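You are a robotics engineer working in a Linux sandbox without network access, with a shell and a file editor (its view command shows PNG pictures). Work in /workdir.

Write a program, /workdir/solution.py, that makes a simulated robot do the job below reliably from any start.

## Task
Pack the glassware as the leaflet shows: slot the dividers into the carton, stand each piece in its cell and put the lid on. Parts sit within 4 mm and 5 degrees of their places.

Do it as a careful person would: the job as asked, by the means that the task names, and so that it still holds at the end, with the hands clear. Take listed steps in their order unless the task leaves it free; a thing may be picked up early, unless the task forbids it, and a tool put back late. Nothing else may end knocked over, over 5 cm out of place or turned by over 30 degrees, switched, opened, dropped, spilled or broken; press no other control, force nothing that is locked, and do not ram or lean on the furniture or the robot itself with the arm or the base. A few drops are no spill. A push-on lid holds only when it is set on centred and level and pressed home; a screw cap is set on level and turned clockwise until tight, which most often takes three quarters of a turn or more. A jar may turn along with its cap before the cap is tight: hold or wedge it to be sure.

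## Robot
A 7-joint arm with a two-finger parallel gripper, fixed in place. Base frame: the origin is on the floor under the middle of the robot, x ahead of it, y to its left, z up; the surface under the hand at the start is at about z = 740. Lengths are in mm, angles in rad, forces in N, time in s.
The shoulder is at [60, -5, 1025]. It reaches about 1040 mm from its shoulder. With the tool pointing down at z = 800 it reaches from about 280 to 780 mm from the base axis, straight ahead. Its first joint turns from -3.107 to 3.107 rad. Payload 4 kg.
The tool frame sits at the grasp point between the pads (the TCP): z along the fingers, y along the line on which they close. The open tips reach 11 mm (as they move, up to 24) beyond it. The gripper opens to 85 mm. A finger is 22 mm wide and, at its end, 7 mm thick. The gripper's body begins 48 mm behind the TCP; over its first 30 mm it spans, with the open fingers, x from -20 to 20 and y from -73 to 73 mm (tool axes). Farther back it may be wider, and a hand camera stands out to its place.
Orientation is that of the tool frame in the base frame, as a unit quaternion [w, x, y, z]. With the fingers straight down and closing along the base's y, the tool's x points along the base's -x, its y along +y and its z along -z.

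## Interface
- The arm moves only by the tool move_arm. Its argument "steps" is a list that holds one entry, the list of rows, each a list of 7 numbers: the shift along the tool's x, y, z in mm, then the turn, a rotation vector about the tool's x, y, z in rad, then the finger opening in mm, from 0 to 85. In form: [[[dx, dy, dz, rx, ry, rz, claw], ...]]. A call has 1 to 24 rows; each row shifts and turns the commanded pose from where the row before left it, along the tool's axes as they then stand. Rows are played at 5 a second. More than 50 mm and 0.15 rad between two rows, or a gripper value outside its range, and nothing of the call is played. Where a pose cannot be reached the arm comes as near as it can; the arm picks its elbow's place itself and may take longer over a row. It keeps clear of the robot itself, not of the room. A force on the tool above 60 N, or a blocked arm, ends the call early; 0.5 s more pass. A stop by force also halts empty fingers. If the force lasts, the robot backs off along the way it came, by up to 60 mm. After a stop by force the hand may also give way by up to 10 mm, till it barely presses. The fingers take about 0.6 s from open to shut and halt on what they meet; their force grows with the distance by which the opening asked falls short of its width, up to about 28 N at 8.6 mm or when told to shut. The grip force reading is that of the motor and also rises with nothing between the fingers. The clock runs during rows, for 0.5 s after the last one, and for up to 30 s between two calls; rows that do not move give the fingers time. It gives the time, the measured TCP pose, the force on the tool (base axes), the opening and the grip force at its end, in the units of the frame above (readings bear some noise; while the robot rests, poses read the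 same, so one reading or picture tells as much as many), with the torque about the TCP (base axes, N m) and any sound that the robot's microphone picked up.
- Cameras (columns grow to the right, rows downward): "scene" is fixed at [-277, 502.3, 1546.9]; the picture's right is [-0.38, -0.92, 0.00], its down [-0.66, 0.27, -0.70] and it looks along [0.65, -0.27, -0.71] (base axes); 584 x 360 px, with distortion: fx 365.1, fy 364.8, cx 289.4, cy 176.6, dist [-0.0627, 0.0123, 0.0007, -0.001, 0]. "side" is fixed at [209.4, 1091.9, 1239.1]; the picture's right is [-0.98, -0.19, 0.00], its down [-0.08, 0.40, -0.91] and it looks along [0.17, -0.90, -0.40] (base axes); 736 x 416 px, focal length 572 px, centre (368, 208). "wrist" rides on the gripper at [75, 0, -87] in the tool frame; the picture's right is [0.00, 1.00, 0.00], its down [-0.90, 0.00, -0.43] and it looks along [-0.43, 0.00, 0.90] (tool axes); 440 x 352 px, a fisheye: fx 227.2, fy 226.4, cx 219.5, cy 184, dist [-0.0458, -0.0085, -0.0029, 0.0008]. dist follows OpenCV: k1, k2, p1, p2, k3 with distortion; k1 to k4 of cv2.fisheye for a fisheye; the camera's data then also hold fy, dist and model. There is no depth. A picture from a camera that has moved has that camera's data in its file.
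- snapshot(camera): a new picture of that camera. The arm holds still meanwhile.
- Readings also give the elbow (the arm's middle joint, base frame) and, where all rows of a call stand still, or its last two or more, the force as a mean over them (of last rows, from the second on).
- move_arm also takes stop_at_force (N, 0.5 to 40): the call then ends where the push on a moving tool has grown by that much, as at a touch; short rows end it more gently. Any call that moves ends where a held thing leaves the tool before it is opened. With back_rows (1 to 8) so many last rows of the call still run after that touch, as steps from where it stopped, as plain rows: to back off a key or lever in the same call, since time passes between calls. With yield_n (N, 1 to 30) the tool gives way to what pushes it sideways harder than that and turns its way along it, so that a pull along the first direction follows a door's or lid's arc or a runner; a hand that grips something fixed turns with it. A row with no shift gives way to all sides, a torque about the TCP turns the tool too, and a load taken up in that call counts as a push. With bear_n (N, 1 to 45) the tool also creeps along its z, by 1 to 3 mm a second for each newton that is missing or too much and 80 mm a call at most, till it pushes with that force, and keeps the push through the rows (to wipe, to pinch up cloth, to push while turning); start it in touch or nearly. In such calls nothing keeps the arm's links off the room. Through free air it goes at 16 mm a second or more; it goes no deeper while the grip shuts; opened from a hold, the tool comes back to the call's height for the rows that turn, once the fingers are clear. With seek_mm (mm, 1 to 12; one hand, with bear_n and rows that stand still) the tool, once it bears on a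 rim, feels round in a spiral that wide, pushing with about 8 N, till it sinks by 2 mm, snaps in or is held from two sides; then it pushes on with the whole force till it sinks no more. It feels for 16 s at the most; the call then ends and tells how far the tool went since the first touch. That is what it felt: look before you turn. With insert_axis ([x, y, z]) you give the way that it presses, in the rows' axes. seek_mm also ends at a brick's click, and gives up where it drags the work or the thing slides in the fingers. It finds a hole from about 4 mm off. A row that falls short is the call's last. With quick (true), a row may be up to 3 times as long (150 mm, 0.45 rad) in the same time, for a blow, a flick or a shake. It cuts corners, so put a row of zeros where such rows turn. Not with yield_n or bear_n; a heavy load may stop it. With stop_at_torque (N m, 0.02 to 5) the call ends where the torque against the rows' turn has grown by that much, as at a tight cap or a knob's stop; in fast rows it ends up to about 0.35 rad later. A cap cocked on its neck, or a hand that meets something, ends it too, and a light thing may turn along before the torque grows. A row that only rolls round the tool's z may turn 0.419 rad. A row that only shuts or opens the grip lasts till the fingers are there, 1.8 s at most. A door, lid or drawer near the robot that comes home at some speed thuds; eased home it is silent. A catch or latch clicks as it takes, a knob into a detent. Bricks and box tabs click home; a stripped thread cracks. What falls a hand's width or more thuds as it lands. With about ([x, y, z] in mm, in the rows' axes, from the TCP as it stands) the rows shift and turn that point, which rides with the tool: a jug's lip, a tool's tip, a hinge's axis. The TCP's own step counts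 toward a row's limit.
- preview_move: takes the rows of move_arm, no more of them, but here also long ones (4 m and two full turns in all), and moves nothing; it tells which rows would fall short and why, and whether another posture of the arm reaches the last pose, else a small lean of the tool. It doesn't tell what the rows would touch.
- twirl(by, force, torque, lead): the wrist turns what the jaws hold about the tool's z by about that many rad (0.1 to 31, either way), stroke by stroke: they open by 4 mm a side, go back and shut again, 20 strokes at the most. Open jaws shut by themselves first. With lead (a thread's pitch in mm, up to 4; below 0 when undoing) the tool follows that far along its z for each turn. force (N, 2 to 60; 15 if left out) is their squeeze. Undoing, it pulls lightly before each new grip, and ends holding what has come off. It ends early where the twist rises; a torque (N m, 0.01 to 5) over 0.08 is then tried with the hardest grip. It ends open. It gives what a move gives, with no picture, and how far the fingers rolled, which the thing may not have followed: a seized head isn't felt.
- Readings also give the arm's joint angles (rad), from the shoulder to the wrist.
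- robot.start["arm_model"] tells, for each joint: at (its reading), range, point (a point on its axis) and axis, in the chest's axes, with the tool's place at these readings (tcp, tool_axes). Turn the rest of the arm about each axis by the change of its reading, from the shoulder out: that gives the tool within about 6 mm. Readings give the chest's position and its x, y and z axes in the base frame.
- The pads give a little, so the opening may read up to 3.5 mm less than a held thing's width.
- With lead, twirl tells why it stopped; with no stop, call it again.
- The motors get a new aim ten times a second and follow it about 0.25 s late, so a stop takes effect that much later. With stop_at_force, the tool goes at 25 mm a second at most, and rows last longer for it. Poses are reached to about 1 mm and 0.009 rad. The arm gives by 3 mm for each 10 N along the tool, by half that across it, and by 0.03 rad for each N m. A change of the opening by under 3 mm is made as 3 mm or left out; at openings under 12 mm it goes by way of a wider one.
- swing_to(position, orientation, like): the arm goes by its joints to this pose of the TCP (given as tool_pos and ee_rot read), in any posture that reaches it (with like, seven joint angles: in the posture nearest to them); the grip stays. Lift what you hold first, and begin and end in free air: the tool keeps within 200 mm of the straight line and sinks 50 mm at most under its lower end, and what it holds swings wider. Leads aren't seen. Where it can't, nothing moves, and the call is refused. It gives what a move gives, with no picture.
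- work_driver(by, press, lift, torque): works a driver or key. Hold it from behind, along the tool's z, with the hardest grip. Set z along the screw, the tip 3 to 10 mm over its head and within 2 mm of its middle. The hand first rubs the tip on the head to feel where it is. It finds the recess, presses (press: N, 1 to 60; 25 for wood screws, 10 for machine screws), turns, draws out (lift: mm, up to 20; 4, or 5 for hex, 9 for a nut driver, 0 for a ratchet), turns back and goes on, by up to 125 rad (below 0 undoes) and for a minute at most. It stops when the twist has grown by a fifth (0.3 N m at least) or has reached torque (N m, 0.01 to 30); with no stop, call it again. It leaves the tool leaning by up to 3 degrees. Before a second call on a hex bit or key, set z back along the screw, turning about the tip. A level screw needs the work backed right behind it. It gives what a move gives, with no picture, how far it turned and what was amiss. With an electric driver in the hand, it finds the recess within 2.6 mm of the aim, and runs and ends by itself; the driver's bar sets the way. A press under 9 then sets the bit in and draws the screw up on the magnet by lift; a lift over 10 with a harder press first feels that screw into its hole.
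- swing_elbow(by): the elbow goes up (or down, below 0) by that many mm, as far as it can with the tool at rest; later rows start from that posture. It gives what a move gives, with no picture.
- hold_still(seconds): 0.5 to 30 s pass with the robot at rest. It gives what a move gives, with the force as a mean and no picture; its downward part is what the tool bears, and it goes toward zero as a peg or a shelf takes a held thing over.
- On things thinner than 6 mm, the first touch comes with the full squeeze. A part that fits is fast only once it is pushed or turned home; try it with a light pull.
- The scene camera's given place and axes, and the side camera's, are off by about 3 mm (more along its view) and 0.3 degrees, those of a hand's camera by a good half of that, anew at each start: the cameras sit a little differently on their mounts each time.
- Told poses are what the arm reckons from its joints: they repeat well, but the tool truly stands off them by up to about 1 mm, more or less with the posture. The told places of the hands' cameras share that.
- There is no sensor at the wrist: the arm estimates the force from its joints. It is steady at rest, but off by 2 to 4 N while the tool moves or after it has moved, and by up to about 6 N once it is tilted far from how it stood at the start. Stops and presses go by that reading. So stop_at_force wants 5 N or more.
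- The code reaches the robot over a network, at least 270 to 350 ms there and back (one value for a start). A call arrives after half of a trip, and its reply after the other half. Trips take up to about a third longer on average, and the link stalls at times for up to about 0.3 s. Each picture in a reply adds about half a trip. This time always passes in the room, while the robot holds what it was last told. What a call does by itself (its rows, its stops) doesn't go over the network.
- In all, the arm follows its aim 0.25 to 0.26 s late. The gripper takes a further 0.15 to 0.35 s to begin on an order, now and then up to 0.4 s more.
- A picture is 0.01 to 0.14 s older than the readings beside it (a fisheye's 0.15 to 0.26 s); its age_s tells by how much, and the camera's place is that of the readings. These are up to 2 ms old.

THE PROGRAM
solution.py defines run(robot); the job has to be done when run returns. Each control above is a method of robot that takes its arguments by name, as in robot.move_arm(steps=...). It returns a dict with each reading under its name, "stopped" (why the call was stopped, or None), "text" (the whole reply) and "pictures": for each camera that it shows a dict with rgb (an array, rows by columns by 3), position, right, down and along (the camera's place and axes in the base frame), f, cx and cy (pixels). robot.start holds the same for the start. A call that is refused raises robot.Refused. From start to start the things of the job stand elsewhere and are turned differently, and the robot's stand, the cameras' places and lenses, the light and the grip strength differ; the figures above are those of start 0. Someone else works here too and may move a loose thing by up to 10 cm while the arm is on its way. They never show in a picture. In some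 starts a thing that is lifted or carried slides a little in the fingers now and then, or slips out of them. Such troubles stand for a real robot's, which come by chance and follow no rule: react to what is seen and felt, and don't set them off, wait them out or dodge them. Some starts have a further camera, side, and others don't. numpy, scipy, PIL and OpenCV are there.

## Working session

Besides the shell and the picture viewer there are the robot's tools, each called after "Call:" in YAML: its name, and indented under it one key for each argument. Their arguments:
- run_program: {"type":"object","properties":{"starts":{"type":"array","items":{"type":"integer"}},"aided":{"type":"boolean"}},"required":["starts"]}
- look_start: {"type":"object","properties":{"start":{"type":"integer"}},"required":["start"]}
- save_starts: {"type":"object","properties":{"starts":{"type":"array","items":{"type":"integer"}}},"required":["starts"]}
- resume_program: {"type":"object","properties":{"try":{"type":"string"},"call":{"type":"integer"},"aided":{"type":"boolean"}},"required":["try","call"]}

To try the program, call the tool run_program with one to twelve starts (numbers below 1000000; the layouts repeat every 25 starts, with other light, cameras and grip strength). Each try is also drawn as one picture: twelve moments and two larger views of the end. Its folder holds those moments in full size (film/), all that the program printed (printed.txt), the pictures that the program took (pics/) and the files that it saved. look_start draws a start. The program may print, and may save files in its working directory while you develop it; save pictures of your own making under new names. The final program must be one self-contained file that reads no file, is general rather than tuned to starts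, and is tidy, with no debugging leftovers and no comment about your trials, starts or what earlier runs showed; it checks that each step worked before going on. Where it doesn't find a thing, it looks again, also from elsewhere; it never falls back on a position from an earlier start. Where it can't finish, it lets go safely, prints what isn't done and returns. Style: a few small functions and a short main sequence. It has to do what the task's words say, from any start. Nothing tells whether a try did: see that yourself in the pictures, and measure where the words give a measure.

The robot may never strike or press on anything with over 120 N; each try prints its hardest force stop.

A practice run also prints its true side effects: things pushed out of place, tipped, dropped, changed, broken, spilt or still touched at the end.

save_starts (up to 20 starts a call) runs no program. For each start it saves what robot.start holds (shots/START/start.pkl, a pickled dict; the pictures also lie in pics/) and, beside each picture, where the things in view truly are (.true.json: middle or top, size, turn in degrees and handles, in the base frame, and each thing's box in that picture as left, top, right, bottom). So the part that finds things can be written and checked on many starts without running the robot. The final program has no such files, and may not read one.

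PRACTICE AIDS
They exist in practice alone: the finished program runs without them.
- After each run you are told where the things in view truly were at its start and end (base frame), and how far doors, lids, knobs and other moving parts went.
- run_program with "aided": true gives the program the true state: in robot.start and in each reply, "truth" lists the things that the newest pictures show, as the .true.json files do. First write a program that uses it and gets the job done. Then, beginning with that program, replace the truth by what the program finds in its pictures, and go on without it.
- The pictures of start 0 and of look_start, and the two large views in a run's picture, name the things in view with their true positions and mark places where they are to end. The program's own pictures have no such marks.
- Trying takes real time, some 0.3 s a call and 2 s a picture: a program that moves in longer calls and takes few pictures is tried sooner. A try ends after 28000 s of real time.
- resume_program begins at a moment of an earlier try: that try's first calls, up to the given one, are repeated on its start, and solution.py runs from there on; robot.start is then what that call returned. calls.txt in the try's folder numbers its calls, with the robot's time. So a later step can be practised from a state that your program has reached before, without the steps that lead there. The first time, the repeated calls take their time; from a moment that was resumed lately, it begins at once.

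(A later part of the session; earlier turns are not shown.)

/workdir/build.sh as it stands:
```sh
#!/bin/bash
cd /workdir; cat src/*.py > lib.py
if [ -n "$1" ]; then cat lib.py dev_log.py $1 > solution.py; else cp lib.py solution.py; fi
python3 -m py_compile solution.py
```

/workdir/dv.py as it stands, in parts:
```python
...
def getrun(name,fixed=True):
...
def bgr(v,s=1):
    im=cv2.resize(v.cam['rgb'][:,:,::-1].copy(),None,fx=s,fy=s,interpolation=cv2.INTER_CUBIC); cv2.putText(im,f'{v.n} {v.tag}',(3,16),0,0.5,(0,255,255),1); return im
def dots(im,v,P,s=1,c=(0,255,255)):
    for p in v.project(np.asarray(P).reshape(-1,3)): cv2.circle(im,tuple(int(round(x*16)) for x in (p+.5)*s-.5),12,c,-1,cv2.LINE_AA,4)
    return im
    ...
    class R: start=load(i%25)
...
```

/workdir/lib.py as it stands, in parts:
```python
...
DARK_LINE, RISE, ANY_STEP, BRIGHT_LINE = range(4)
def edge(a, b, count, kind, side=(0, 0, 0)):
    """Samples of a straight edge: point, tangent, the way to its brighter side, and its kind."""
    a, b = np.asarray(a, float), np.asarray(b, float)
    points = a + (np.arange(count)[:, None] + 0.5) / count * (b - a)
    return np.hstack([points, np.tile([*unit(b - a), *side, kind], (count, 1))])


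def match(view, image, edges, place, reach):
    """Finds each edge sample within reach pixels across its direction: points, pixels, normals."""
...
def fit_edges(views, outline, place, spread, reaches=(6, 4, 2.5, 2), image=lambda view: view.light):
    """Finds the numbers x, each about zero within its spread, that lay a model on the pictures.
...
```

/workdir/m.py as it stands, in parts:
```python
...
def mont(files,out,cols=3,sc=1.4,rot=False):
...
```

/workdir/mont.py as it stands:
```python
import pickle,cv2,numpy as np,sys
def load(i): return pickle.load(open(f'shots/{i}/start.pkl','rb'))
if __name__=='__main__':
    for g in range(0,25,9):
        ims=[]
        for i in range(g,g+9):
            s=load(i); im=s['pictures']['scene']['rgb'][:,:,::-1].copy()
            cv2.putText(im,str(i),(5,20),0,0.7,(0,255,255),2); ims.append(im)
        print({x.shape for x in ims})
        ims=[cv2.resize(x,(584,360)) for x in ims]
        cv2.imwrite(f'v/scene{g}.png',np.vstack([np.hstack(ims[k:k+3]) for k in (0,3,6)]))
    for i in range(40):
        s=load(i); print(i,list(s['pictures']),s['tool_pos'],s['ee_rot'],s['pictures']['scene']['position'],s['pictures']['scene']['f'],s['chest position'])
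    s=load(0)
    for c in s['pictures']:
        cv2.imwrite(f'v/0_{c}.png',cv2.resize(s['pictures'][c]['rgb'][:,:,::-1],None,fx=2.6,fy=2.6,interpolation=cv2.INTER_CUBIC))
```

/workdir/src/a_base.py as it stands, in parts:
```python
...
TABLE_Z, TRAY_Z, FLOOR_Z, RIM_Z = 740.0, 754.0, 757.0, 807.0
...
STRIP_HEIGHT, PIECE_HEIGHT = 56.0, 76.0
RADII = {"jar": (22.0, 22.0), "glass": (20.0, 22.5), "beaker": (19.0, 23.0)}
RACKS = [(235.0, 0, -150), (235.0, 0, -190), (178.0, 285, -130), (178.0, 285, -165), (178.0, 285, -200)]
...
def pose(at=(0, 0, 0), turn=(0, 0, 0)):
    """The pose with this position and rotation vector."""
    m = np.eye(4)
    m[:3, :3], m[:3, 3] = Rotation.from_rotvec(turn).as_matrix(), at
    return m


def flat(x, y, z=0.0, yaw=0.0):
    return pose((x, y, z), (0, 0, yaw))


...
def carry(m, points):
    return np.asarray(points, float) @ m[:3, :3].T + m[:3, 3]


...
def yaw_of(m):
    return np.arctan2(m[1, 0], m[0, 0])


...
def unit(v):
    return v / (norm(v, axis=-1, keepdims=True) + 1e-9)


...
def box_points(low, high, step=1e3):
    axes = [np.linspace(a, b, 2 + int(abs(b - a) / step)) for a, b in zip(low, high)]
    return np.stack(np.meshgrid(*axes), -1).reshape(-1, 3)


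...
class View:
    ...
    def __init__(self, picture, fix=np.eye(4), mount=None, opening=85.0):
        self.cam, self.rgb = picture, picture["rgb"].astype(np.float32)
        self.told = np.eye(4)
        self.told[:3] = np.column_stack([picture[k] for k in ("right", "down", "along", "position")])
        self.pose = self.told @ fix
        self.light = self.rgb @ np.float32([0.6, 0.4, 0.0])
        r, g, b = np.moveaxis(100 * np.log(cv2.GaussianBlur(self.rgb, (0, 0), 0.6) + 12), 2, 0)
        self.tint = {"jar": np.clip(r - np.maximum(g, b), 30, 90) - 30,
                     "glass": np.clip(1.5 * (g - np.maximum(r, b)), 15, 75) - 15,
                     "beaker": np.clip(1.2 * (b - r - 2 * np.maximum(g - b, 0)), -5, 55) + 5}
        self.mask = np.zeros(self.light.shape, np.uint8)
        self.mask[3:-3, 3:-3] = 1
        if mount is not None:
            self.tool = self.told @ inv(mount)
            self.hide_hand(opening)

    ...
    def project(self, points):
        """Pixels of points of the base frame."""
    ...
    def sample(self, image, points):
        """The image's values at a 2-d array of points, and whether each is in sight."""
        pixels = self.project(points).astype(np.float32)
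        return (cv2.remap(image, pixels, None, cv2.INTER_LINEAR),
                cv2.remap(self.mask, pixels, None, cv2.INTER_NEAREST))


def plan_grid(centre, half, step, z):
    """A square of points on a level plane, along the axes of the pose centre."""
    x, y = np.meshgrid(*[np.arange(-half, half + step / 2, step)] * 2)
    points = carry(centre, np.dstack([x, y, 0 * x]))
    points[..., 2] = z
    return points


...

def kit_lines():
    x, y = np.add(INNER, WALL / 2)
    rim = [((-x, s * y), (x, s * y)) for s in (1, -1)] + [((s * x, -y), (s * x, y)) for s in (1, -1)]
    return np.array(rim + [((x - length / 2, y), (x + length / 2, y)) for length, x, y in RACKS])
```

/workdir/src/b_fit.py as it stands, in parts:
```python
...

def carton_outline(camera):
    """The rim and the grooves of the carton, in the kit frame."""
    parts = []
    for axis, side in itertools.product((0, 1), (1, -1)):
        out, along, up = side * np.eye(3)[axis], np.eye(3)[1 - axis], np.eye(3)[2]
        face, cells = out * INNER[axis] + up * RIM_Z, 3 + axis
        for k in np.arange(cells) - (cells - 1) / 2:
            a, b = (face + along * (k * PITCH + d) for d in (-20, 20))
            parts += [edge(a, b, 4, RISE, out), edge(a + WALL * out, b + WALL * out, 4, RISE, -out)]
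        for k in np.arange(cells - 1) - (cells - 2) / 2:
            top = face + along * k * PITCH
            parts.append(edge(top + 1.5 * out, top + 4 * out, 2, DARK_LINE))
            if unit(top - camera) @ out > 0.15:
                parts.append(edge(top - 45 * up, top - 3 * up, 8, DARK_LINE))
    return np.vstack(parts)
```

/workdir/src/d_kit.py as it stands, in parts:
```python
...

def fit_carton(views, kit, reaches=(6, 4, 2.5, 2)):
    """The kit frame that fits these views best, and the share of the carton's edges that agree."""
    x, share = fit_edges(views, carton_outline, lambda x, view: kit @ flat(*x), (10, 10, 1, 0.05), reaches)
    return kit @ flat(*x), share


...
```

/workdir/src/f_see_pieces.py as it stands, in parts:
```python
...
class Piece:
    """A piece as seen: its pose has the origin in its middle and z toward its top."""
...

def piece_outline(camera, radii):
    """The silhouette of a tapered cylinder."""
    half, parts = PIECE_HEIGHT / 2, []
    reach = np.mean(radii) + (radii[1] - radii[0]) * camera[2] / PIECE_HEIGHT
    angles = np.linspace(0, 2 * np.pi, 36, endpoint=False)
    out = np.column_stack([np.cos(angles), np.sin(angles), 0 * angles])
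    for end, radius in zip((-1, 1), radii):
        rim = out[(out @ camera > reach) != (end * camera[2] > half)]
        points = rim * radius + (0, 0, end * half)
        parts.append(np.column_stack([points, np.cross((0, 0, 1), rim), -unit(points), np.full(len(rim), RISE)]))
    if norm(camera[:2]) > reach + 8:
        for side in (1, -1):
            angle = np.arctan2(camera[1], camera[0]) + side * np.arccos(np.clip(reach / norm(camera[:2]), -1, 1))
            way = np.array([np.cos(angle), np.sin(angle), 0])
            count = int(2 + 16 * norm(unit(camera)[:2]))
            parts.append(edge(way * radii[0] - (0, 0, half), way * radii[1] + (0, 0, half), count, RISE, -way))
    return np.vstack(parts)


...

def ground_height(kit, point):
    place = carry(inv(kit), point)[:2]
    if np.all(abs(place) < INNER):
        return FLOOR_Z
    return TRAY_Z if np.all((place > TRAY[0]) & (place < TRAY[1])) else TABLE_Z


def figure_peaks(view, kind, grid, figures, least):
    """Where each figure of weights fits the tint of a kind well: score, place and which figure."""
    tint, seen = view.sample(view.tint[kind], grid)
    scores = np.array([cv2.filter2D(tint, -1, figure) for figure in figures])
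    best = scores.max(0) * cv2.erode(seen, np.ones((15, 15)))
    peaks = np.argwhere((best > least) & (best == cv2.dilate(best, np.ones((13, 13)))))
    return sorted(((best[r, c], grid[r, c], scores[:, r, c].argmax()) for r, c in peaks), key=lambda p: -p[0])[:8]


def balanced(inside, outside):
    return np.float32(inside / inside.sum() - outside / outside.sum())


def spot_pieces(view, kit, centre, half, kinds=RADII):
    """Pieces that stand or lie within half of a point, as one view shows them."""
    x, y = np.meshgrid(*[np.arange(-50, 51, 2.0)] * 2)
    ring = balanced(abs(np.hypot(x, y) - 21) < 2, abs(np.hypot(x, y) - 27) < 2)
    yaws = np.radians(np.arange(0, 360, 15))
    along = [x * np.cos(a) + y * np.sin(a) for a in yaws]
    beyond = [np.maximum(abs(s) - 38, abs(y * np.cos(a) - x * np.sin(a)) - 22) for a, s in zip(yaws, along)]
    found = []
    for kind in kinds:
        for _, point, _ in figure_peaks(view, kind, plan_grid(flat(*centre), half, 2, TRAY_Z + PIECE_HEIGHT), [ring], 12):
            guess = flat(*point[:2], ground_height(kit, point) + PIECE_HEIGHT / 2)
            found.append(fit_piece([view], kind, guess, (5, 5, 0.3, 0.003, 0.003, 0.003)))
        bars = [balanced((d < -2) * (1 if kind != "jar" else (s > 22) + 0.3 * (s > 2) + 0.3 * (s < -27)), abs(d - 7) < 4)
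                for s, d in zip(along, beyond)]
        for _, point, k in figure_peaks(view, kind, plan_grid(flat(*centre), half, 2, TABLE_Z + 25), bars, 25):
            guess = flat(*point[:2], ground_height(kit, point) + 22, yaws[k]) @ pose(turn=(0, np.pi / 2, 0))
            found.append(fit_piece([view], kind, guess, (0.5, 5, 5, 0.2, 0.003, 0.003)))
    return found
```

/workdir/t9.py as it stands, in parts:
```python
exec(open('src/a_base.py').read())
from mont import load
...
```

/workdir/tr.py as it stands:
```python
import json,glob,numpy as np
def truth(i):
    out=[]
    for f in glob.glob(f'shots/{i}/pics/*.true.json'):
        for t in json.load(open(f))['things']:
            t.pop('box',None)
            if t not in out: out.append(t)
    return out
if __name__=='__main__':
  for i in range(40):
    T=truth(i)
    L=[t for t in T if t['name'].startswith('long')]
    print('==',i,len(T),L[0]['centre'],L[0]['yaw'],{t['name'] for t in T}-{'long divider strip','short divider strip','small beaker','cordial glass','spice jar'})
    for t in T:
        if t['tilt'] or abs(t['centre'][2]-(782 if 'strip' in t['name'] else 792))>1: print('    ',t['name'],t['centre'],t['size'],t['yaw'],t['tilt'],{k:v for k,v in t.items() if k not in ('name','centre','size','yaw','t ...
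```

```bash
cd /workdir && python3 - <<'E'
s=open('src/a_base.py').read()
a=s.index("        r, g, b = np.moveaxis(100"); b=s.index("        self.mask = np.zeros")
s=s[:a]+'''        r, g, b = np.moveaxis(self.rgb, 2, 0)
        self.tint = {"jar": np.maximum(r - 1.35 * np.maximum(g, b), 0), "glass": np.maximum(g - np.maximum(r, b), 0),
                     "beaker": np.maximum(b - r - 2 * np.maximum(g - b, 0), -10)}
'''+s[b:]
open('src/a_base.py','w').write(s)
s=open('src/f_see_pieces.py').read()
a=s.index("def piece_outline"); b=s.index("def ground_height")
s=s[:a]+'''def cone_outline(camera, ends, radii):
    """The silhouette of a tapered cylinder between two heights."""
    reach = radii[0] + (radii[1] - radii[0]) * (camera[2] - ends[0]) / (ends[1] - ends[0])
    angles, parts = np.linspace(0, 2 * np.pi, 36, endpoint=False), []
    out = np.column_stack([np.cos(angles), np.sin(angles), 0 * angles])
    for end, radius, face_seen in zip(ends, radii, (camera[2] < ends[0], camera[2] > ends[1])):
        rim = out[(out @ camera > reach) != face_seen]
        points = rim * radius + (0, 0, end)
        inward = unit((0, 0, np.mean(ends)) - points)
        parts.append(np.column_stack([points, np.cross((0, 0, 1), rim), inward, np.full(len(rim), RISE)]))
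    if norm(camera[:2]) > reach + 8:
        for side in (1, -1):
            angle = np.arctan2(camera[1], camera[0]) + side * np.arccos(np.clip(reach / norm(camera[:2]), -1, 1))
            way = np.array([np.cos(angle), np.sin(angle), 0])
            count = int(1 + (ends[1] - ends[0]) / 4 * norm(unit(camera)[:2]))
            parts.append(edge(way * radii[0] + (0, 0, ends[0]), way * radii[1] + (0, 0, ends[1]), count, RISE, -way))
    return np.vstack(parts)


def piece_outline(camera, kind):
    """The edges of a piece's tinted parts; of a jar these are the cap and, from the side, the foot."""
    if kind != "jar":
        return cone_outline(camera, (-38, 38), RADII[kind])
    bands = [(22, 38), (-38, -26)] if abs(unit(camera)[2]) < 0.7 else [(22, 38)]
    return np.vstack([cone_outline(camera, band, RADII[kind]) for band in bands])


def fit_piece(views, kind, guess, spread, reaches=(6, 4, 2.5, 2)):
    """Refines a piece's pose; spread gives its freedom along and about its own axes."""
    x, share = fit_edges(views, lambda camera: piece_outline(camera, kind),
                         lambda x, view: guess @ pose(x[:3], x[3:]), spread, reaches, lambda view: view.tint[kind])
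    return Piece(kind, guess @ pose(x[:3], x[3:]), share)


'''+s[b:]
s=s.replace('''    tint, seen = view.sample(view.tint[kind], grid)
''','''    tint, seen = view.sample(np.clip(view.tint[kind] / (view.rgb.max(2) + 20) / 0.3, 0, 1), grid)
''').replace("[ring], 12)","[ring], 0.2)").replace("bars, 25)","bars, 0.45)")
open('src/f_see_pieces.py','w').write(s)
E
./build.sh x_survey.py; python3 t15.py | sed 's/np.float64//g'
cat > t16.py <<'E'
exec(open('/workdir/dv.py').read().split("if __name__")[0])
# shape fit
out={}
for r in sorted(glob.glob('runs/009*')+glob.glob('runs/010*')):
    L,V=getrun(r[5:]); T=[t for t in L['truth'] if 'strip' not in t['name']]
    for v in V:
        if v.tag not in('close',): continue
        for p in spot_pieces(v,L['kit'],v.pose[:2,3],130):
            TT=[t for t in T if p.kind in t['name']]; t=min(TT,key=lambda t:norm(t['centre']-p.at))
            if norm(p.at-t['centre'])>6 or p.share<.4: continue
            E=piece_outline((inv(p.pose)@v.pose)[:3,3],p.kind); P,px,n,_=match(v,v.tint[p.kind],E,p.pose,2.5)
            res=((v.project(carry(p.pose,P))-px)*n).sum(1)*norm(carry(p.pose,P)-v.pose[:3,3],axis=1)/227
            for key,sel in (('top',P[:,2]>37.9),('bot',P[:,2]<-37.9),('sidehi',(P[:,2]>10)&(P[:,2]<37.9)),('sidelo',(P[:,2]<-10)&(P[:,2]>-37.9))):
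                out.setdefault((p.kind,bool(p.standing),key),[]).extend(res[sel])
for k in sorted(out):
    if len(out[k]): print(k,len(out[k]),np.percentile(out[k],[25,50,75]))
E
python3 t16.py
```

```text
0.9945067956850127
jar True 112 share [0.361 0.412 0.569 0.704] err [2.238 3.86  5.796]
   bad 83 [('start24', 13, (0.55), 15, 37), ('start18', 16, (0.48), 319, 26), ('start17', 15, (0.48), 13, 37), ('start20', 17, (0.48), 240, 40), ('start17', 16, (0.45), 265, 22), ('start23', 16, (0.45), 118, 30)]
jar False 11 share [0.3   0.302 0.348 0.4  ] err [2.316 3.217 3.943]
   bad 227 [('start24', 17, (0.41), 259, 36), ('start17', 17, (0.38), 364, 40), ('start20', 17, (0.38), 182, 36), ('start17', 17, (0.37), 279, 36), ('start20', 15, (0.37), 40, 29), ('start12', 16, (0.36), 36, 33)]
glass True 133 share [0.327 0.715 0.87  0.948] err [1.767 2.823 7.551]
   bad 165 [('start18', 15, (0.5), 10, 11), ('start12', 16, (0.4), 5, 14), ('start23', 15, (0.39), 20, 9), ('start23', 17, (0.39), 17, 4), ('start20', 13, (0.37), 5, 16), ('start13', 16, (0.37), 40, 40)]
glass False 36 share [0.418 0.512 0.776 0.857] err [1.659 4.367 6.932]
   bad 161 [('start23', 13, (0.83), 18, 40), ('start13', 13, (0.78), 16, 39), ('start12', 20, (0.69), 18, 36), ('start17', 16, (0.61), 21, 36), ('start12', 16, (0.61), 17, 39), ('start24', 16, (0.6), 17, 37)]
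beaker True 67 share [0.5   0.613 0.722 0.827] err [1.797 2.89  3.902]
   bad 125 [('start24', 13, (0.48), 34, 39), ('start17', 13, (0.42), 37, 39), ('start12', 13, (0.4), 34, 39), ('start12', 14, (0.35), 16, 18), ('start17', 15, (0.35), 42, 38), ('start22', 17, (0.32), 39, 32)]
   bad 57 [('start22', 17, (0.84), 20, 37), ('start17', 17, (0.77), 20, 39), ('start18', 17, (0.72), 18, 36), ('start24', 17, (0.66), 16, 36), ('start17', 15, (0.65), 18, 39), ('start12', 17, (0.59), 17, 39)]
('beaker', True, 'bot') 256 [0.003 0.212 0.492]
('beaker', True, 'sidehi') 118 [-0.487 -0.148  0.057]
('beaker', True, 'sidelo') 112 [0.198 0.541 0.891]
('beaker', True, 'top') 535 [-0.134  0.01   0.157]
('glass', False, 'bot') 183 [-0.813 -0.46  -0.142]
('glass', False, 'sidehi') 144 [-0.399 -0.176  0.071]
('glass', False, 'sidelo') 145 [-0.105  0.106  0.419]
('glass', False, 'top') 172 [-1.017 -0.532 -0.178]
('glass', True, 'bot') 355 [-0.315 -0.028  0.214]
('glass', True, 'sidehi') 168 [-0.206  0.061  0.266]
('glass', True, 'sidelo') 171 [0.243 0.456 0.667]
('glass', True, 'top') 603 [-0.026  0.098  0.236]
('jar', False, 'bot') 34 [-2.243 -1.749 -0.85 ]
('jar', False, 'sidehi') 88 [-0.665 -0.211  0.018]
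('jar', False, 'sidelo') 14 [-1.213 -0.421  0.209]
('jar', False, 'top') 63 [-0.621 -0.292 -0.106]
('jar', True, 'sidehi') 283 [-1.353 -0.526 -0.09 ]
('jar', True, 'top') 459 [-1.139 -0.398 -0.046]
```

```bash
cd /workdir && cat > t17.py <<'E'
exec(open('/workdir/dv.py').read().split("if __name__")[0])
ims=[]
for r in sorted(glob.glob('runs/010*')):
    L,V=getrun(r[5:]); T=[t for t in L['truth'] if 'jar' in t['name']]; k=0
    for v in V:
        if v.tag not in('close',): continue
        for p in spot_pieces(v,L['kit'],v.pose[:2,3],110,['jar']):
            t=min(T,key=lambda t:norm(t['centre']-p.at))
            if norm(p.at-t['centre'])>6: continue
            E=piece_outline((inv(p.pose)@v.pose)[:3,3],p.kind); P,px,n,_=match(v,v.tint[p.kind],E,p.pose,2.5)
            c=(v.project(p.at)*4).astype(int); 
            if min(c)<220: continue
            a=dots(bgr(v,4),v,carry(p.pose,E[:,:3]),4); b=cv2.cvtColor(cv2.resize(np.clip(v.tint['jar']*2.5,0,255).astype(np.uint8),None,fx=4,fy=4),8); b=dots(b,v,carry(p.pose,E[:,:3]),4,(0,0,255))
            for q in px: cv2.circle(b,tuple(((q+.5)*4).astype(int)),1,(0,255,0),-1)
            o=[im[c[1]-220:c[1]+220,c[0]-220:c[0]+220].copy() for im in (a,b)]; cv2.putText(o[0],f'{p.share:.2f}',(3,16),0,0.55,(0,255,255),1); ims+=o
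m.mont(ims[:12],'v/a.png',4,1)
E
python3 t17.py
```

```text
(no output)
```

View /workdir/v/a.png

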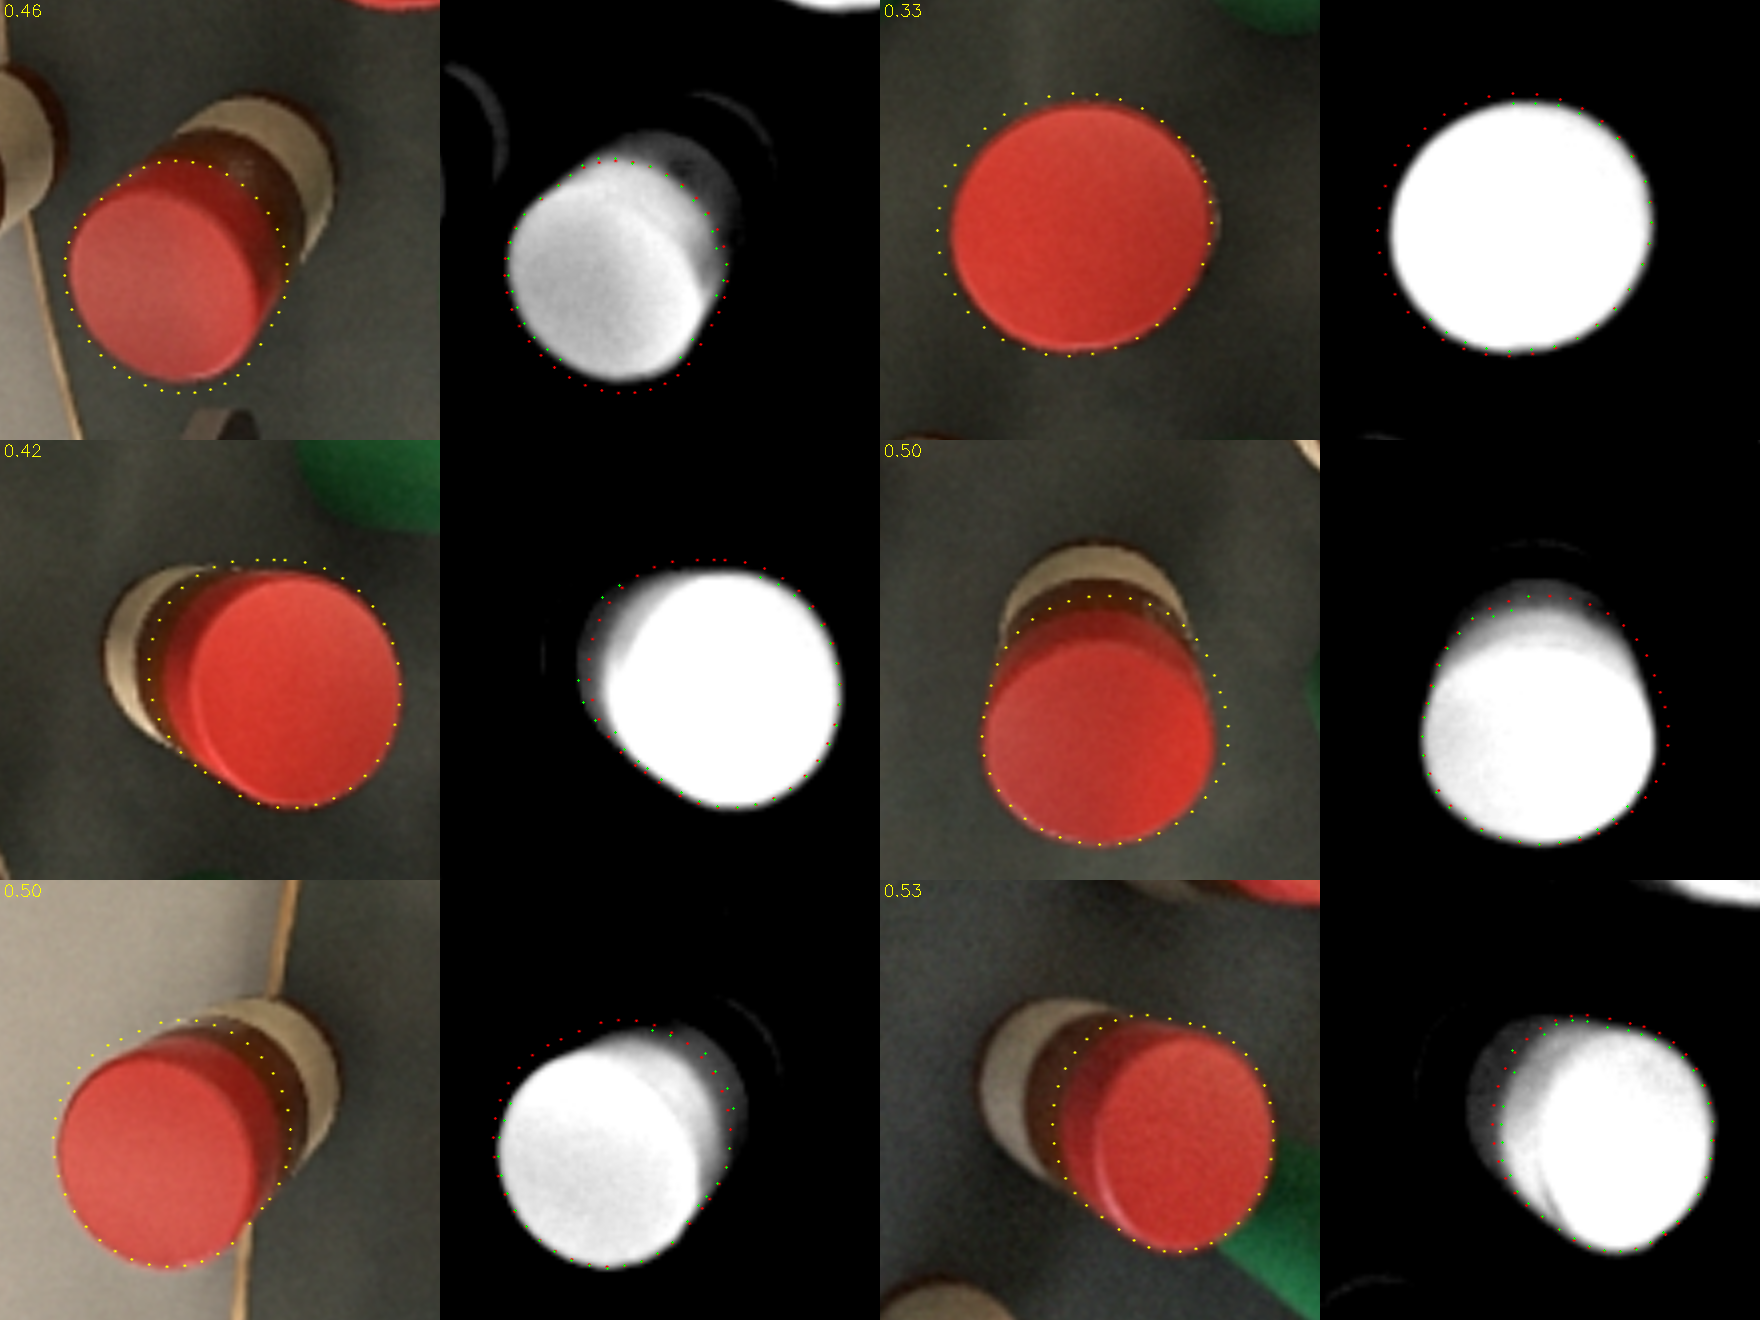

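```bash
cd /workdir && python3 - <<'E'
s=open('src/a_base.py').read()
s=s.replace('RADII = {"jar": (22.0, 22.0), "glass": (20.0, 22.5), "beaker": (19.0, 23.0)}','RADII = {"jar": (21.0, 21.0), "glass": (20.2, 22.5), "beaker": (19.4, 23.0)}')
open('src/a_base.py','w').write(s)
s=open('src/f_see_pieces.py').read()
s=s.replace("cone_outline(camera, (-38, 38), RADII[kind])","cone_outline(camera, (-37.5, 37.7), RADII[kind])").replace("[(22, 38), (-38, -26)] if abs(unit(camera)[2]) < 0.7 else [(22, 38)]","[(22.5, 37.5), (-37, -26)] if abs(unit(camera)[2]) < 0.7 else [(22.5, 37.5)]")
open('src/f_see_pieces.py','w').write(s)
E
sed -i 's/>37.9/>37.4/g; s/<-37.9/<-36.9/; s/<37.9/<37.4/; s/>-37.9/>-36.9/' t16.py
./build.sh x_survey.py; python3 t15.py | sed 's/np.float64//g'; python3 t16.py | grep jar
```

```text
0.9536919469957228
jar True 111 share [0.816 0.9   0.95  0.975] err [2.    3.632 4.717]
   bad 86 [('start24', 13, (0.7), 16, 37), ('start17', 15, (0.69), 14, 36), ('start17', 13, (0.52), 16, 38), ('start12', 13, (0.5), 18, 37), ('start18', 16, (0.48), 320, 26), ('start17', 16, (0.48), 263, 22)]
jar False 11 share [0.469 0.491 0.577 0.62 ] err [1.845 3.063 3.27 ]
   bad 242 [('start23', 17, (0.42), 56, 37), ('start24', 17, (0.4), 259, 36), ('start17', 17, (0.38), 363, 40), ('start22', 17, (0.38), 319, 38), ('start24', 16, (0.37), 11, 37), ('start12', 18, (0.36), 273, 30)]
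glass True 130 share [0.5   0.723 0.88  0.948] err [1.741 2.808 4.52 ]
   bad 168 [('start18', 15, (0.47), 10, 11), ('start17', 16, (0.47), 8, 34), ('start12', 16, (0.4), 5, 14), ('start23', 15, (0.39), 20, 9), ('start23', 17, (0.39), 17, 4), ('start20', 13, (0.39), 5, 16)]
glass False 36 share [0.407 0.561 0.842 0.93 ] err [1.395 3.878 6.654]
   bad 161 [('start23', 13, (0.83), 18, 40), ('start13', 13, (0.79), 16, 39), ('start12', 20, (0.72), 18, 36), ('start1', 14, (0.67), 19, 40), ('start24', 16, (0.62), 16, 37), ('start17', 16, (0.62), 21, 36)]
beaker True 67 share [0.423 0.613 0.75  0.833] err [1.752 2.884 4.08 ]
   bad 125 [('start24', 13, (0.47), 34, 40), ('start17', 13, (0.42), 37, 40), ('start12', 13, (0.4), 35, 40), ('start17', 15, (0.33), 43, 38), ('start12', 14, (0.32), 15, 18), ('start17', 21, (0.3), 42, 36)]
   bad 57 [('start22', 17, (0.84), 19, 37), ('start17', 17, (0.77), 20, 39), ('start18', 17, (0.68), 17, 36), ('start24', 17, (0.66), 16, 36), ('start17', 15, (0.64), 18, 39), ('start12', 17, (0.61), 17, 39)]
('jar', False, 'bot') 63 [-1.476 -0.867 -0.422]
('jar', False, 'sidehi') 90 [-0.032  0.226  0.683]
('jar', False, 'sidelo') 24 [-1.551 -0.541  0.013]
('jar', False, 'top') 64 [-0.206  0.025  0.145]
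('jar', True, 'sidehi') 434 [-0.218 -0.024  0.224]
('jar', True, 'top') 585 [-0.098 -0.005  0.083]
```

```bash
cd /workdir && python3 - <<'E'
s=open('src/f_see_pieces.py').read()
a=s.index("def spot_pieces")
s=s[:a]+'''def spot_standing(view, kit, kind, centre, half):
    x, y = np.meshgrid(*[np.arange(-30, 31, 2.0)] * 2)
    ring = balanced(abs(np.hypot(x, y) - 20) < 2, abs(np.hypot(x, y) - 27) < 2)
    for point, _ in figure_peaks(view, kind, plan_grid(flat(*centre), half, 2, TRAY_Z + PIECE_HEIGHT), [ring], 0.2):
        guess = flat(*point[:2], ground_height(kit, point) + PIECE_HEIGHT / 2)
        piece = fit_piece([view], kind, guess, (5, 5, 0.3, 0.003, 0.003, 0.003))
        if piece.share > 0.58:
            yield piece


def has_label(view, jar):
    """Whether a lying jar shows its pale label between two dark bands."""
    toward = unit((inv(jar.pose) @ view.pose)[:3, 3] * (1, 1, 0))
    across = np.cross(toward, (0, 0, 1))
    bands = [[22 * unit(toward + k * across) + (0, 0, z) for k in np.linspace(-1, 1, 9)] for z in (-32, -18, -6, 10)]
    foot, *label, neck = np.median(view.sample(view.rgb[..., 1], carry(jar.pose, bands))[0], axis=1)
    return min(label) > 1.6 * max(foot, neck)


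def spot_lying(view, kit, kind, centre, half):
    x, y = np.meshgrid(*[np.arange(-54, 55, 2.0)] * 2)
    yaws, bars = np.radians(np.arange(0, 360 if kind == "jar" else 180, 15)), []
    for yaw in yaws:
        along = x * np.cos(yaw) + y * np.sin(yaw)
        beyond = np.maximum(abs(along) - 38, abs(y * np.cos(yaw) - x * np.sin(yaw)) - 22)
        tinted = (along > 22) + 0.3 * (along > 2) + 0.3 * (along < -27) if kind == "jar" else 1
        bars.append(balanced((beyond < -2) * tinted, abs(beyond - 7) < 4))
    for point, k in figure_peaks(view, kind, plan_grid(flat(*centre), half, 2, TABLE_Z + 25), bars, 0.42):
        guess = flat(*point[:2], ground_height(kit, point) + 22, yaws[k])
        fits = [fit_piece([view], kind, guess @ pose(turn=(0, way, 0)), (0.5, 5, 5, 0.2, 0.003, 0.003))
                for way in (np.pi / 2, -np.pi / 2)]
        DBG.append(fits)
        piece = max(fits, key=lambda p: p.share)
        if piece.share > 0.4 and has_label(view, piece) if kind == "jar" else piece.share > 0.65:
            yield piece


def spot_pieces(views, kit, half):
    """The pieces within half of the point under each view's camera, each taken from its best view."""
    found = []
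    for view, kind, spot in itertools.product(views, RADII, (spot_standing, spot_lying)):
        for piece in spot(view, kit, kind, view.pose[:2, 3], half):
            found.append((piece.share + 0.4 * piece.standing + unit(view.pose[:3, 3] - piece.at)[2], piece))
    pieces = []
    for _, piece in sorted(found, key=lambda f: -f[0]):
        if all(norm((piece.at - other.at)[:2]) > 36 for other in pieces):
            pieces.append(piece)
    return pieces
'''
s=s.replace('''    """Where each figure of weights fits the tint of a kind well: score, place and which figure."""''','''    """The points of the grid where one of the figures of weights fits a kind's tint, and which one."""''')
s=s.replace('''    return sorted(((best[r, c], grid[r, c], scores[:, r, c].argmax()) for r, c in peaks), key=lambda p: -p[0])[:8]''','''    return [(grid[r, c], scores[:, r, c].argmax()) for r, c in sorted(peaks, key=lambda p: -best[tuple(p)])[:10]]''')
open('src/f_see_pieces.py','w').write(s)
E
./build.sh x_survey.py
cat > t18.py <<'E'
exec(open('/workdir/dv.py').read().split("if __name__")[0])
DBG=[]
for r in sorted(glob.glob('runs/009*')+glob.glob('runs/010*')):
    L,V=getrun(r[5:]); T=[t for t in L['truth'] if 'strip' not in t['name']]; t0=time.time()
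    P=spot_pieces([v for v in V if v.tag=='field'],L['kit'],240)
    E=[];X=[]
    for p in P:
        t=min([t for t in T if p.kind in t['name']],key=lambda t:norm(t['centre']-p.at))
        if norm(p.at-t['centre'])<10: E.append(p.at-t['centre'])
        else: X.append((p.kind,bool(p.standing),round(p.share,2),carry(inv(L['kit']),p.at).round().tolist()))
    print(r[5:],len(P),len(E),np.mean(E,0),np.std(E,0),X,round(time.time()-t0,1))
    for t in T:
        if t['centre'][2]>780: continue
        o=[]
        for v in V:
            if v.tag in('field','close'):
                DBG.clear(); list(spot_lying(v,L['kit'],t['name'].split()[1],t['centre'][:2],60))
                for f in DBG:
                    if norm(f[0].at-t['centre'])<15:
                        f=sorted(f,key=lambda p:-p.share); o.append(f"{v.tag[0]}{round(np.degrees(np.arctan2(f[0].pose[1,2],f[0].pose[0,2])))}:{f[0].share:.2f}/{f[1].share:.2f}"+('L' if has_label(v,f[0]) else ''))
        print('    ',t['name'],*o)
E
python3 t18.py | sed 's/np.float64//g'
```

```text
009_start1 10 9 [-0.372  1.154  0.177] [0.634 0.455 0.142] [('jar', True, (1.0), [-343.0, 57.0, 793.0])] 1.7
009_start13 13 11 [1.504 0.081 0.082] [0.454 0.981 0.314] [('jar', True, (0.62), [-612.0, 151.0, 778.0]), ('jar', False, (0.65), [-383.0, 181.0, 761.0])] 4.0
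     spice jar f-43:0.30/0.27 f138:0.64/0.63L f139:0.63/0.56L f137:0.62/0.45L c136:0.66/0.48L c137:0.20/0.16
009_start24 12 11 [0.573 0.938 0.096] [0.915 0.505 0.089] [('jar', True, (0.95), [-367.0, 102.0, 793.0])] 3.4
010_start12 12 11 [-0.73   0.912  0.147] [1.05 0.66 0.13] [('jar', False, (0.79), [-280.0, 195.0, 763.0])] 4.5
     cordial glass f-7:0.80/0.74 f-3:0.79/0.77 f171:0.91/0.79 f-4:1.00/1.00 f-5:0.88/0.85 f173:0.64/0.59 c173:0.92/0.59
010_start17 12 11 [ 0.633 -1.232  0.122] [0.957 0.575 0.163] [('jar', True, (1.0), [-355.0, 63.0, 793.0])] 4.2
     cordial glass f51:0.99/0.92 f50:1.00/0.81 f51:1.00/0.82 c51:0.92/0.64
010_start18 11 10 [-1.239  1.661 -0.079] [0.725 0.775 0.545] [('jar', False, (0.63), [-358.0, 177.0, 761.0])] 4.5
     cordial glass f-90:0.67/0.65 f-90:0.67/0.65 f88:0.70/0.65 f-92:0.76/0.64 f85:0.96/0.85 f85:0.96/0.84 f-96:0.95/0.91 c85:0.88/0.63 c84:0.95/0.39 c86:0.73/0.57
     cordial glass f0:0.88/0.80 f-3:0.98/0.71 f0:0.96/0.87 f-1:0.97/0.81 c-1:0.94/0.69 c-2:0.80/0.49
010_start20 11 10 [-0.601 -1.38   0.02 ] [0.469 0.93  0.239] [('jar', True, (0.98), [-313.0, 61.0, 793.0])] 3.9
     cordial glass f137:0.94/0.92 f135:0.97/0.97 f-45:0.98/0.97 f135:0.99/0.85 f147:0.47/0.41 c135:0.95/0.63 c134:1.00/0.86 c136:1.00/0.90 c137:0.91/0.79
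     cordial glass f37:0.97/0.79 f36:1.00/0.90 f37:0.97/0.74 c37:0.90/0.60
010_start22 11 10 [ 1.183 -2.637  0.122] [0.492 0.806 0.342] [('jar', True, (1.0), [-355.0, 65.0, 793.0])] 5.1
     cordial glass f42:0.96/0.79 f43:0.76/0.64 f43:0.99/0.83 c43:0.99/0.60
     spice jar f132:0.56/0.41L f-49:0.62/0.60 f134:0.64/0.60L f132:0.58/0.49L c132:0.61/0.49L c132:0.41/0.19L
010_start23 13 11 [ 0.74  -0.981  0.093] [0.899 0.787 0.241] [('jar', True, (1.0), [-358.0, 46.0, 793.0]), ('jar', True, (0.62), [-611.0, 150.0, 779.0])] 4.4
     cordial glass f136:0.76/0.74 f-44:0.77/0.76 f133:0.89/0.79 f-45:0.79/0.76 f133:0.97/0.88 f133:0.92/0.88 c133:0.97/0.69 c134:0.97/0.76 c133:0.85/0.74 c133:0.56/0.47
     cordial glass f44:0.93/0.86 f45:0.93/0.83 f44:0.97/0.85 c44:1.00/0.61 c-133:0.79/0.79
     spice jar f136:0.61/0.45L f137:0.80/0.56L f-45:0.52/0.47 f136:0.67/0.60L c135:0.51/0.44L c135:0.59/0.40L
```

```bash
cd /workdir && python3 - <<'E'
s=open('src/f_see_pieces.py').read()
a=s.index("def figure_peaks"); b=s.index("def spot_standing")
s=s[:a]+'''def tinted(view, kind):
    return np.clip(view.tint[kind] / (view.rgb.max(2) + 20) / 0.3, 0, 1)


'''+s[b:]
s=s.replace('''    for point, _ in figure_peaks(view, kind, plan_grid(flat(*centre), half, 2, TRAY_Z + PIECE_HEIGHT), [ring], 0.2):''','''    grid = plan_grid(flat(*centre), half, 2, TRAY_Z + PIECE_HEIGHT)
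    for point, _ in figure_peaks(view, tinted(view, kind), grid, [ring], 0.2):''')
s=s.replace("if piece.share > 0.58:",'if piece.share > (0.76 if kind == "jar" else 0.55):')
a=s.index("def spot_lying"); b=s.index("def spot_pieces")
s=s[:a]+'''def spot_lying(view, kit, kind, centre, half):
    yaws, bars = np.radians(np.arange(0, 360 if kind == "jar" else 180, 15)), []
    for yaw in yaws:
        along, beyond = bar_measures(38, 22, yaw)
        weight = (along > 22) + 0.3 * (along > 2) + 0.3 * (along < -27) if kind == "jar" else 1
        bars.append(balanced((beyond < -2) * weight, abs(beyond - 7) < 4))
    grid = plan_grid(flat(*centre), half, 2, TABLE_Z + 25)
    for point, k in figure_peaks(view, tinted(view, kind), grid, bars, 0.42):
        guess = flat(*point[:2], ground_height(kit, point) + 22, yaws[k])
        for way in (np.pi / 2, -np.pi / 2):
            piece = fit_piece([view], kind, guess @ pose(turn=(0, way, 0)), (0.5, 5, 5, 0.2, 0.003, 0.003))
            if piece.share > 0.4 and has_label(view, piece) if kind == "jar" else piece.share > 0.65:
                yield piece


'''+s[b:]
open('src/f_see_pieces.py','w').write(s)
s=open('src/b_fit.py').read()
a=s.index("\n\ndef carton_outline")
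carton=s[a:]; s=s[:a]
open('src/b_fit.py','w').write(s)
s=open('src/d_kit.py').read()
s=s.replace("\ndef fit_carton",carton[1:]+"\n\ndef fit_carton",1)
open('src/d_kit.py','w').write(s)
s=open('src/a_base.py').read()
s=s.replace('''def kit_lines():''','''def bar_measures(half_length, half_width, yaw):
    """On a grid of 2 mm: how far each point is along a bar, and how far beyond its outline."""
    x, y = np.meshgrid(*[np.arange(-half_length - 16, half_length + 17, 2.0)] * 2)
    along, across = x * np.cos(yaw) + y * np.sin(yaw), y * np.cos(yaw) - x * np.sin(yaw)
    return along, np.maximum(abs(along) - half_length, abs(across) - half_width)


def balanced(inside, outside):
    return np.float32(inside / inside.sum() - outside / outside.sum())


def figure_peaks(view, image, grid, figures, least):
    """The points of the grid where one of the figures of weights fits the image best, and which one."""
    plan, seen = view.sample(image, grid)
    scores = np.array([cv2.filter2D(plan, -1, figure) for figure in figures])
    best = scores.max(0) * cv2.erode(seen, np.ones((15, 15)))
    peaks = np.argwhere((best > least) & (best == cv2.dilate(best, np.ones((13, 13)))))
    return [(grid[r, c], scores[:, r, c].argmax()) for r, c in sorted(peaks, key=lambda p: -best[tuple(p)])[:10]]


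def kit_lines():''')
open('src/a_base.py','w').write(s)
E
./build.sh x_survey.py
cat > t19.py <<'E'
exec(open('/workdir/dv.py').read().split("if __name__")[0])
def rect(a,b,z,n,kind,inward):
    C=np.array([(a,b,z),(-a,b,z),(-a,-b,z),(a,-b,z)])
    return np.vstack([edge(C[i],C[i-1],n[i%2],kind,unit(-(C[i]+C[i-1])*(1,1,0))*inward) for i in range(4)])
runs=[getrun(r[5:]) for r in sorted(glob.glob('runs/009*')+glob.glob('runs/010*'))]
for L,V in runs:
    W=[v for v in V if v.tag=='lid']; v=W[0]
    yaws=np.radians(np.arange(0,180,7.5)); bars=[balanced(d<-1,abs(d-9)<5) for _,d in (bar_measures(50,8,y) for y in yaws)]
    pk=figure_peaks(v,np.log(v.rgb[...,2]+10),plan_grid(L['kit']@flat(300,0)@flat(0,0,0,-yaw_of(L['kit'])),250,2,850),bars,.4)
    G=flat(*pk[0][0][:2],827,yaws[pk[0][1]])
    x=np.r_[np.zeros(6),125.5,97,50,8,27,0,0]
    def model(x):
        H=rect(x[8],x[9],x[10],(2,10),RISE,1); H[:,:2]+=x[11:13]
        return rect(x[6],x[7],0,(12,16),RISE,1),H
    for reach in (10,6,4,2.5,2,2):
        P=G@pose(x[:3],x[3:6]); F=[]
        for v in W:
            for j,(E,im) in enumerate(zip(model(x),(np.maximum(v.rgb[...,0]-v.rgb[...,2],0),v.rgb[...,2].copy()))):
                p,px,n,_=match(v,im,E,P,reach); idx=[np.argmin(norm(E[:,:3]-q,axis=1)) for q in p]; F.append((v,j,idx,px,n))
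        def res(x):
            P=G@pose(x[:3],x[3:6]); M=model(x)
            return np.concatenate([((v.project(carry(P,M[j][idx,:3]))-px)*n).sum(1)/.4 for v,j,idx,px,n in F]+[(x[6:]-[125.5,97,50,8,27,0,0])/5])
        r=least_squares(res,x,loss='cauchy',x_scale='jac',max_nfev=15); x=r.x
    P=inv(L['kit'])@G@pose(x[:3],x[3:6]); print(L['start'],len(pk),P[:3,3],np.degrees(yaw_of(P)).round(1),P[:2,2],x[6:].round(1),np.median(abs(r.fun)).round(2))
E
python3 t19.py
```

```text
1 10 [442.303 147.45  842.097] 92.7 [-0.021 -0.081] [125.5  95.1  50.1   4.7  27.   -0.    1.3] 0.3
13 10 [349.8   -14.58  820.096] 179.7 [-0.001  0.003] [125.9  97.5  51.9   8.3  24.2   0.5   0.3] 0.36
24 10 [  99.488 -174.045  832.795] 179.7 [0.015 0.211] [124.9  95.7  50.5   9.   26.2  -0.6  -1.4] 0.29
12 10 [364.246   6.339 818.601] 0.2 [0.003 0.001] [126.5  97.9  50.4   8.2  25.    0.1  -0.1] 0.27
17 10 [ 212.811 -172.416  835.049] -172.5 [-0.201 -0.027] [128.5 104.6  52.7   7.6  25.7  -2.9   1.5] 0.35
18 10 [  30.    -178.267  812.626] 179.2 [0.009 0.047] [125.3  96.   50.2   8.1  26.2  -0.2  -0.9] 0.26
20 10 [325.115  36.492 820.058] 92.7 [0.003 0.003] [126.   97.5  14.4   8.1  25.9 -35.7   0.5] 0.35
22 10 [438.719 152.219 841.756] 130.2 [-0.347 -0.368] [126.8  97.   47.5   4.   27.4   1.4   0. ] 0.48
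23 10 [419.14   45.451 827.1  ] 46.1 [-0.126 -0.066] [125.9 102.6  40.8   5.7  34.2   0.9  -2.5] 0.98
```

```bash
cd /workdir && python3 - <<'E'
s=open('t19.py').read()
s=s.replace("    G=flat(*pk[0][0][:2],827,yaws[pk[0][1]])\n","""    def tan(p):
        G=flat(*p[0][:2],822,yaws[p[1]]); P=carry(G,box_points((-110,25,0),(110,85,0),15)*np.array([1,1,1])[None]); P2=carry(G,box_points((-110,-25,0),(110,-85,0),15))
        c,s=v.sample(v.rgb,np.array([P,P2])); w=(c[...,0]-c[...,2])/(c[...,0]+10); return np.mean((w>.33)&(c[...,1]>.55*c[...,0])&(c[...,0]>80))
    print('   ',[round(float(tan(p)),2) for p in pk]); pk.sort(key=lambda p:-tan(p))
    G=flat(*pk[0][0][:2],822,yaws[pk[0][1]])
""")
open('t19.py','w').write(s)
E
python3 t19.py
```

```text
    [0.19, 0.08, 0.18, 0.93, 0.0, 0.47, 0.04, 0.19, 0.06, 0.07]
1 10 [289.839   4.98  820.12 ] -0.0 [0.002 0.004] [125.8  97.4  49.7   8.1  25.9  -0.   -0.3] 0.33
    [0.95, 0.21, 0.09, 0.08, 0.27, 0.17, 0.36, 0.21, 0.29, 0.35]
13 10 [349.813 -14.579 820.088] 179.7 [-0.001  0.003] [125.9  97.5  50.4   8.3  24.9  -0.6   0.3] 0.33
    [0.23, 0.19, 0.94, 0.0, 0.02, 0.19, 0.05, 0.0, 0.08, 0.17]
24 10 [290.094   5.97  819.922] 180.0 [0.001 0.006] [126.3  97.6  50.    8.1  25.5   0.4   0.4] 0.34
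    [0.91, 0.32, 0.16, 0.2, 0.08, 0.36, 0.37, 0.02, 0.0, 0.14]
12 10 [364.246   6.338 818.602] 0.2 [0.003 0.001] [126.5  97.9  50.4   8.2  25.    0.1  -0.1] 0.27
    [0.08, 0.95, 0.29, 0.06, 0.1, 0.32, 0.24, 0.11, 0.19, 0.15]
17 10 [344.973  42.854 820.771] 102.2 [0.001 0.001] [126.   97.5  50.3   8.6  23.8  -0.    0.2] 0.41
    [0.39, 0.92, 0.38, 0.32, 0.35, 0.16, 0.3, 0.42, 0.47, 0.04]
18 10 [330.092  57.456 820.   ] 92.3 [0.002 0.003] [125.7  97.2  49.6   7.8  27.5  -0.3   0.2] 0.21
    [0.94, 0.21, 0.29, 0.09, 0.2, 0.48, 0.35, 0.21, 0.09, 0.28]
20 10 [325.113  36.5   820.023] 92.7 [0.002 0.003] [126.   97.5  50.1   8.2  25.6  -0.1   0.4] 0.34
    [0.11, 0.22, 0.93, 0.12, 0.04, 0.02, 0.0, 0.0, 0.0, 0.13]
22 10 [289.21    5.953 818.321] -180.0 [-0.     0.002] [126.7  97.8  50.7   8.1  23.6   0.6   0.1] 0.33
    [0.14, 0.52, 0.92, 0.04, 0.1, 0.48, 0.3, 0.34, 0.25, 0.35]
23 10 [289.993   4.995 820.218] 180.0 [0.001 0.005] [126.   97.8  50.3   8.   24.1  -0.2   0.5] 0.46
```

```bash
cd /workdir && cat > t20.py <<'E'
exec(open('/workdir/dv.py').read().split("if __name__")[0])
L=pickle.load(open('runs/008_start0/log.pkl','rb')); W=[p for p in L if p['rgb'].shape[0]==352]
ims=[cv2.resize(W[i]['rgb'][:,110:330,::-1].copy(),None,fx=2,fy=2,interpolation=cv2.INTER_CUBIC) for i in (1,2,3)]
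L,V=getrun('010_start20'); R=[v for v in V if v.tag=='rack']
ims+=[bgr(R[1],2)[:,220:660]]
for v,c in ((R[0],(0,-190)),(R[2],(285,-130))):
  for s in (-1,1):
    x,z=np.meshgrid(np.arange(0,132,.3)*s,np.arange(830,740,-.3)); G=carry(L['kit'],np.dstack([x+c[0],0*x+c[1],z]))
    L5,V5=getrun('010_start12'); v=[q for q in V5 if q.tag=='cal'][2]; c=(0,-150); G=carry(L5['kit'],np.dstack([x+c[0],0*x+c[1],z]))
m.mont(ims,'v/a.png',4,1)
E
python3 t20.py
```

```text
(no output)
```

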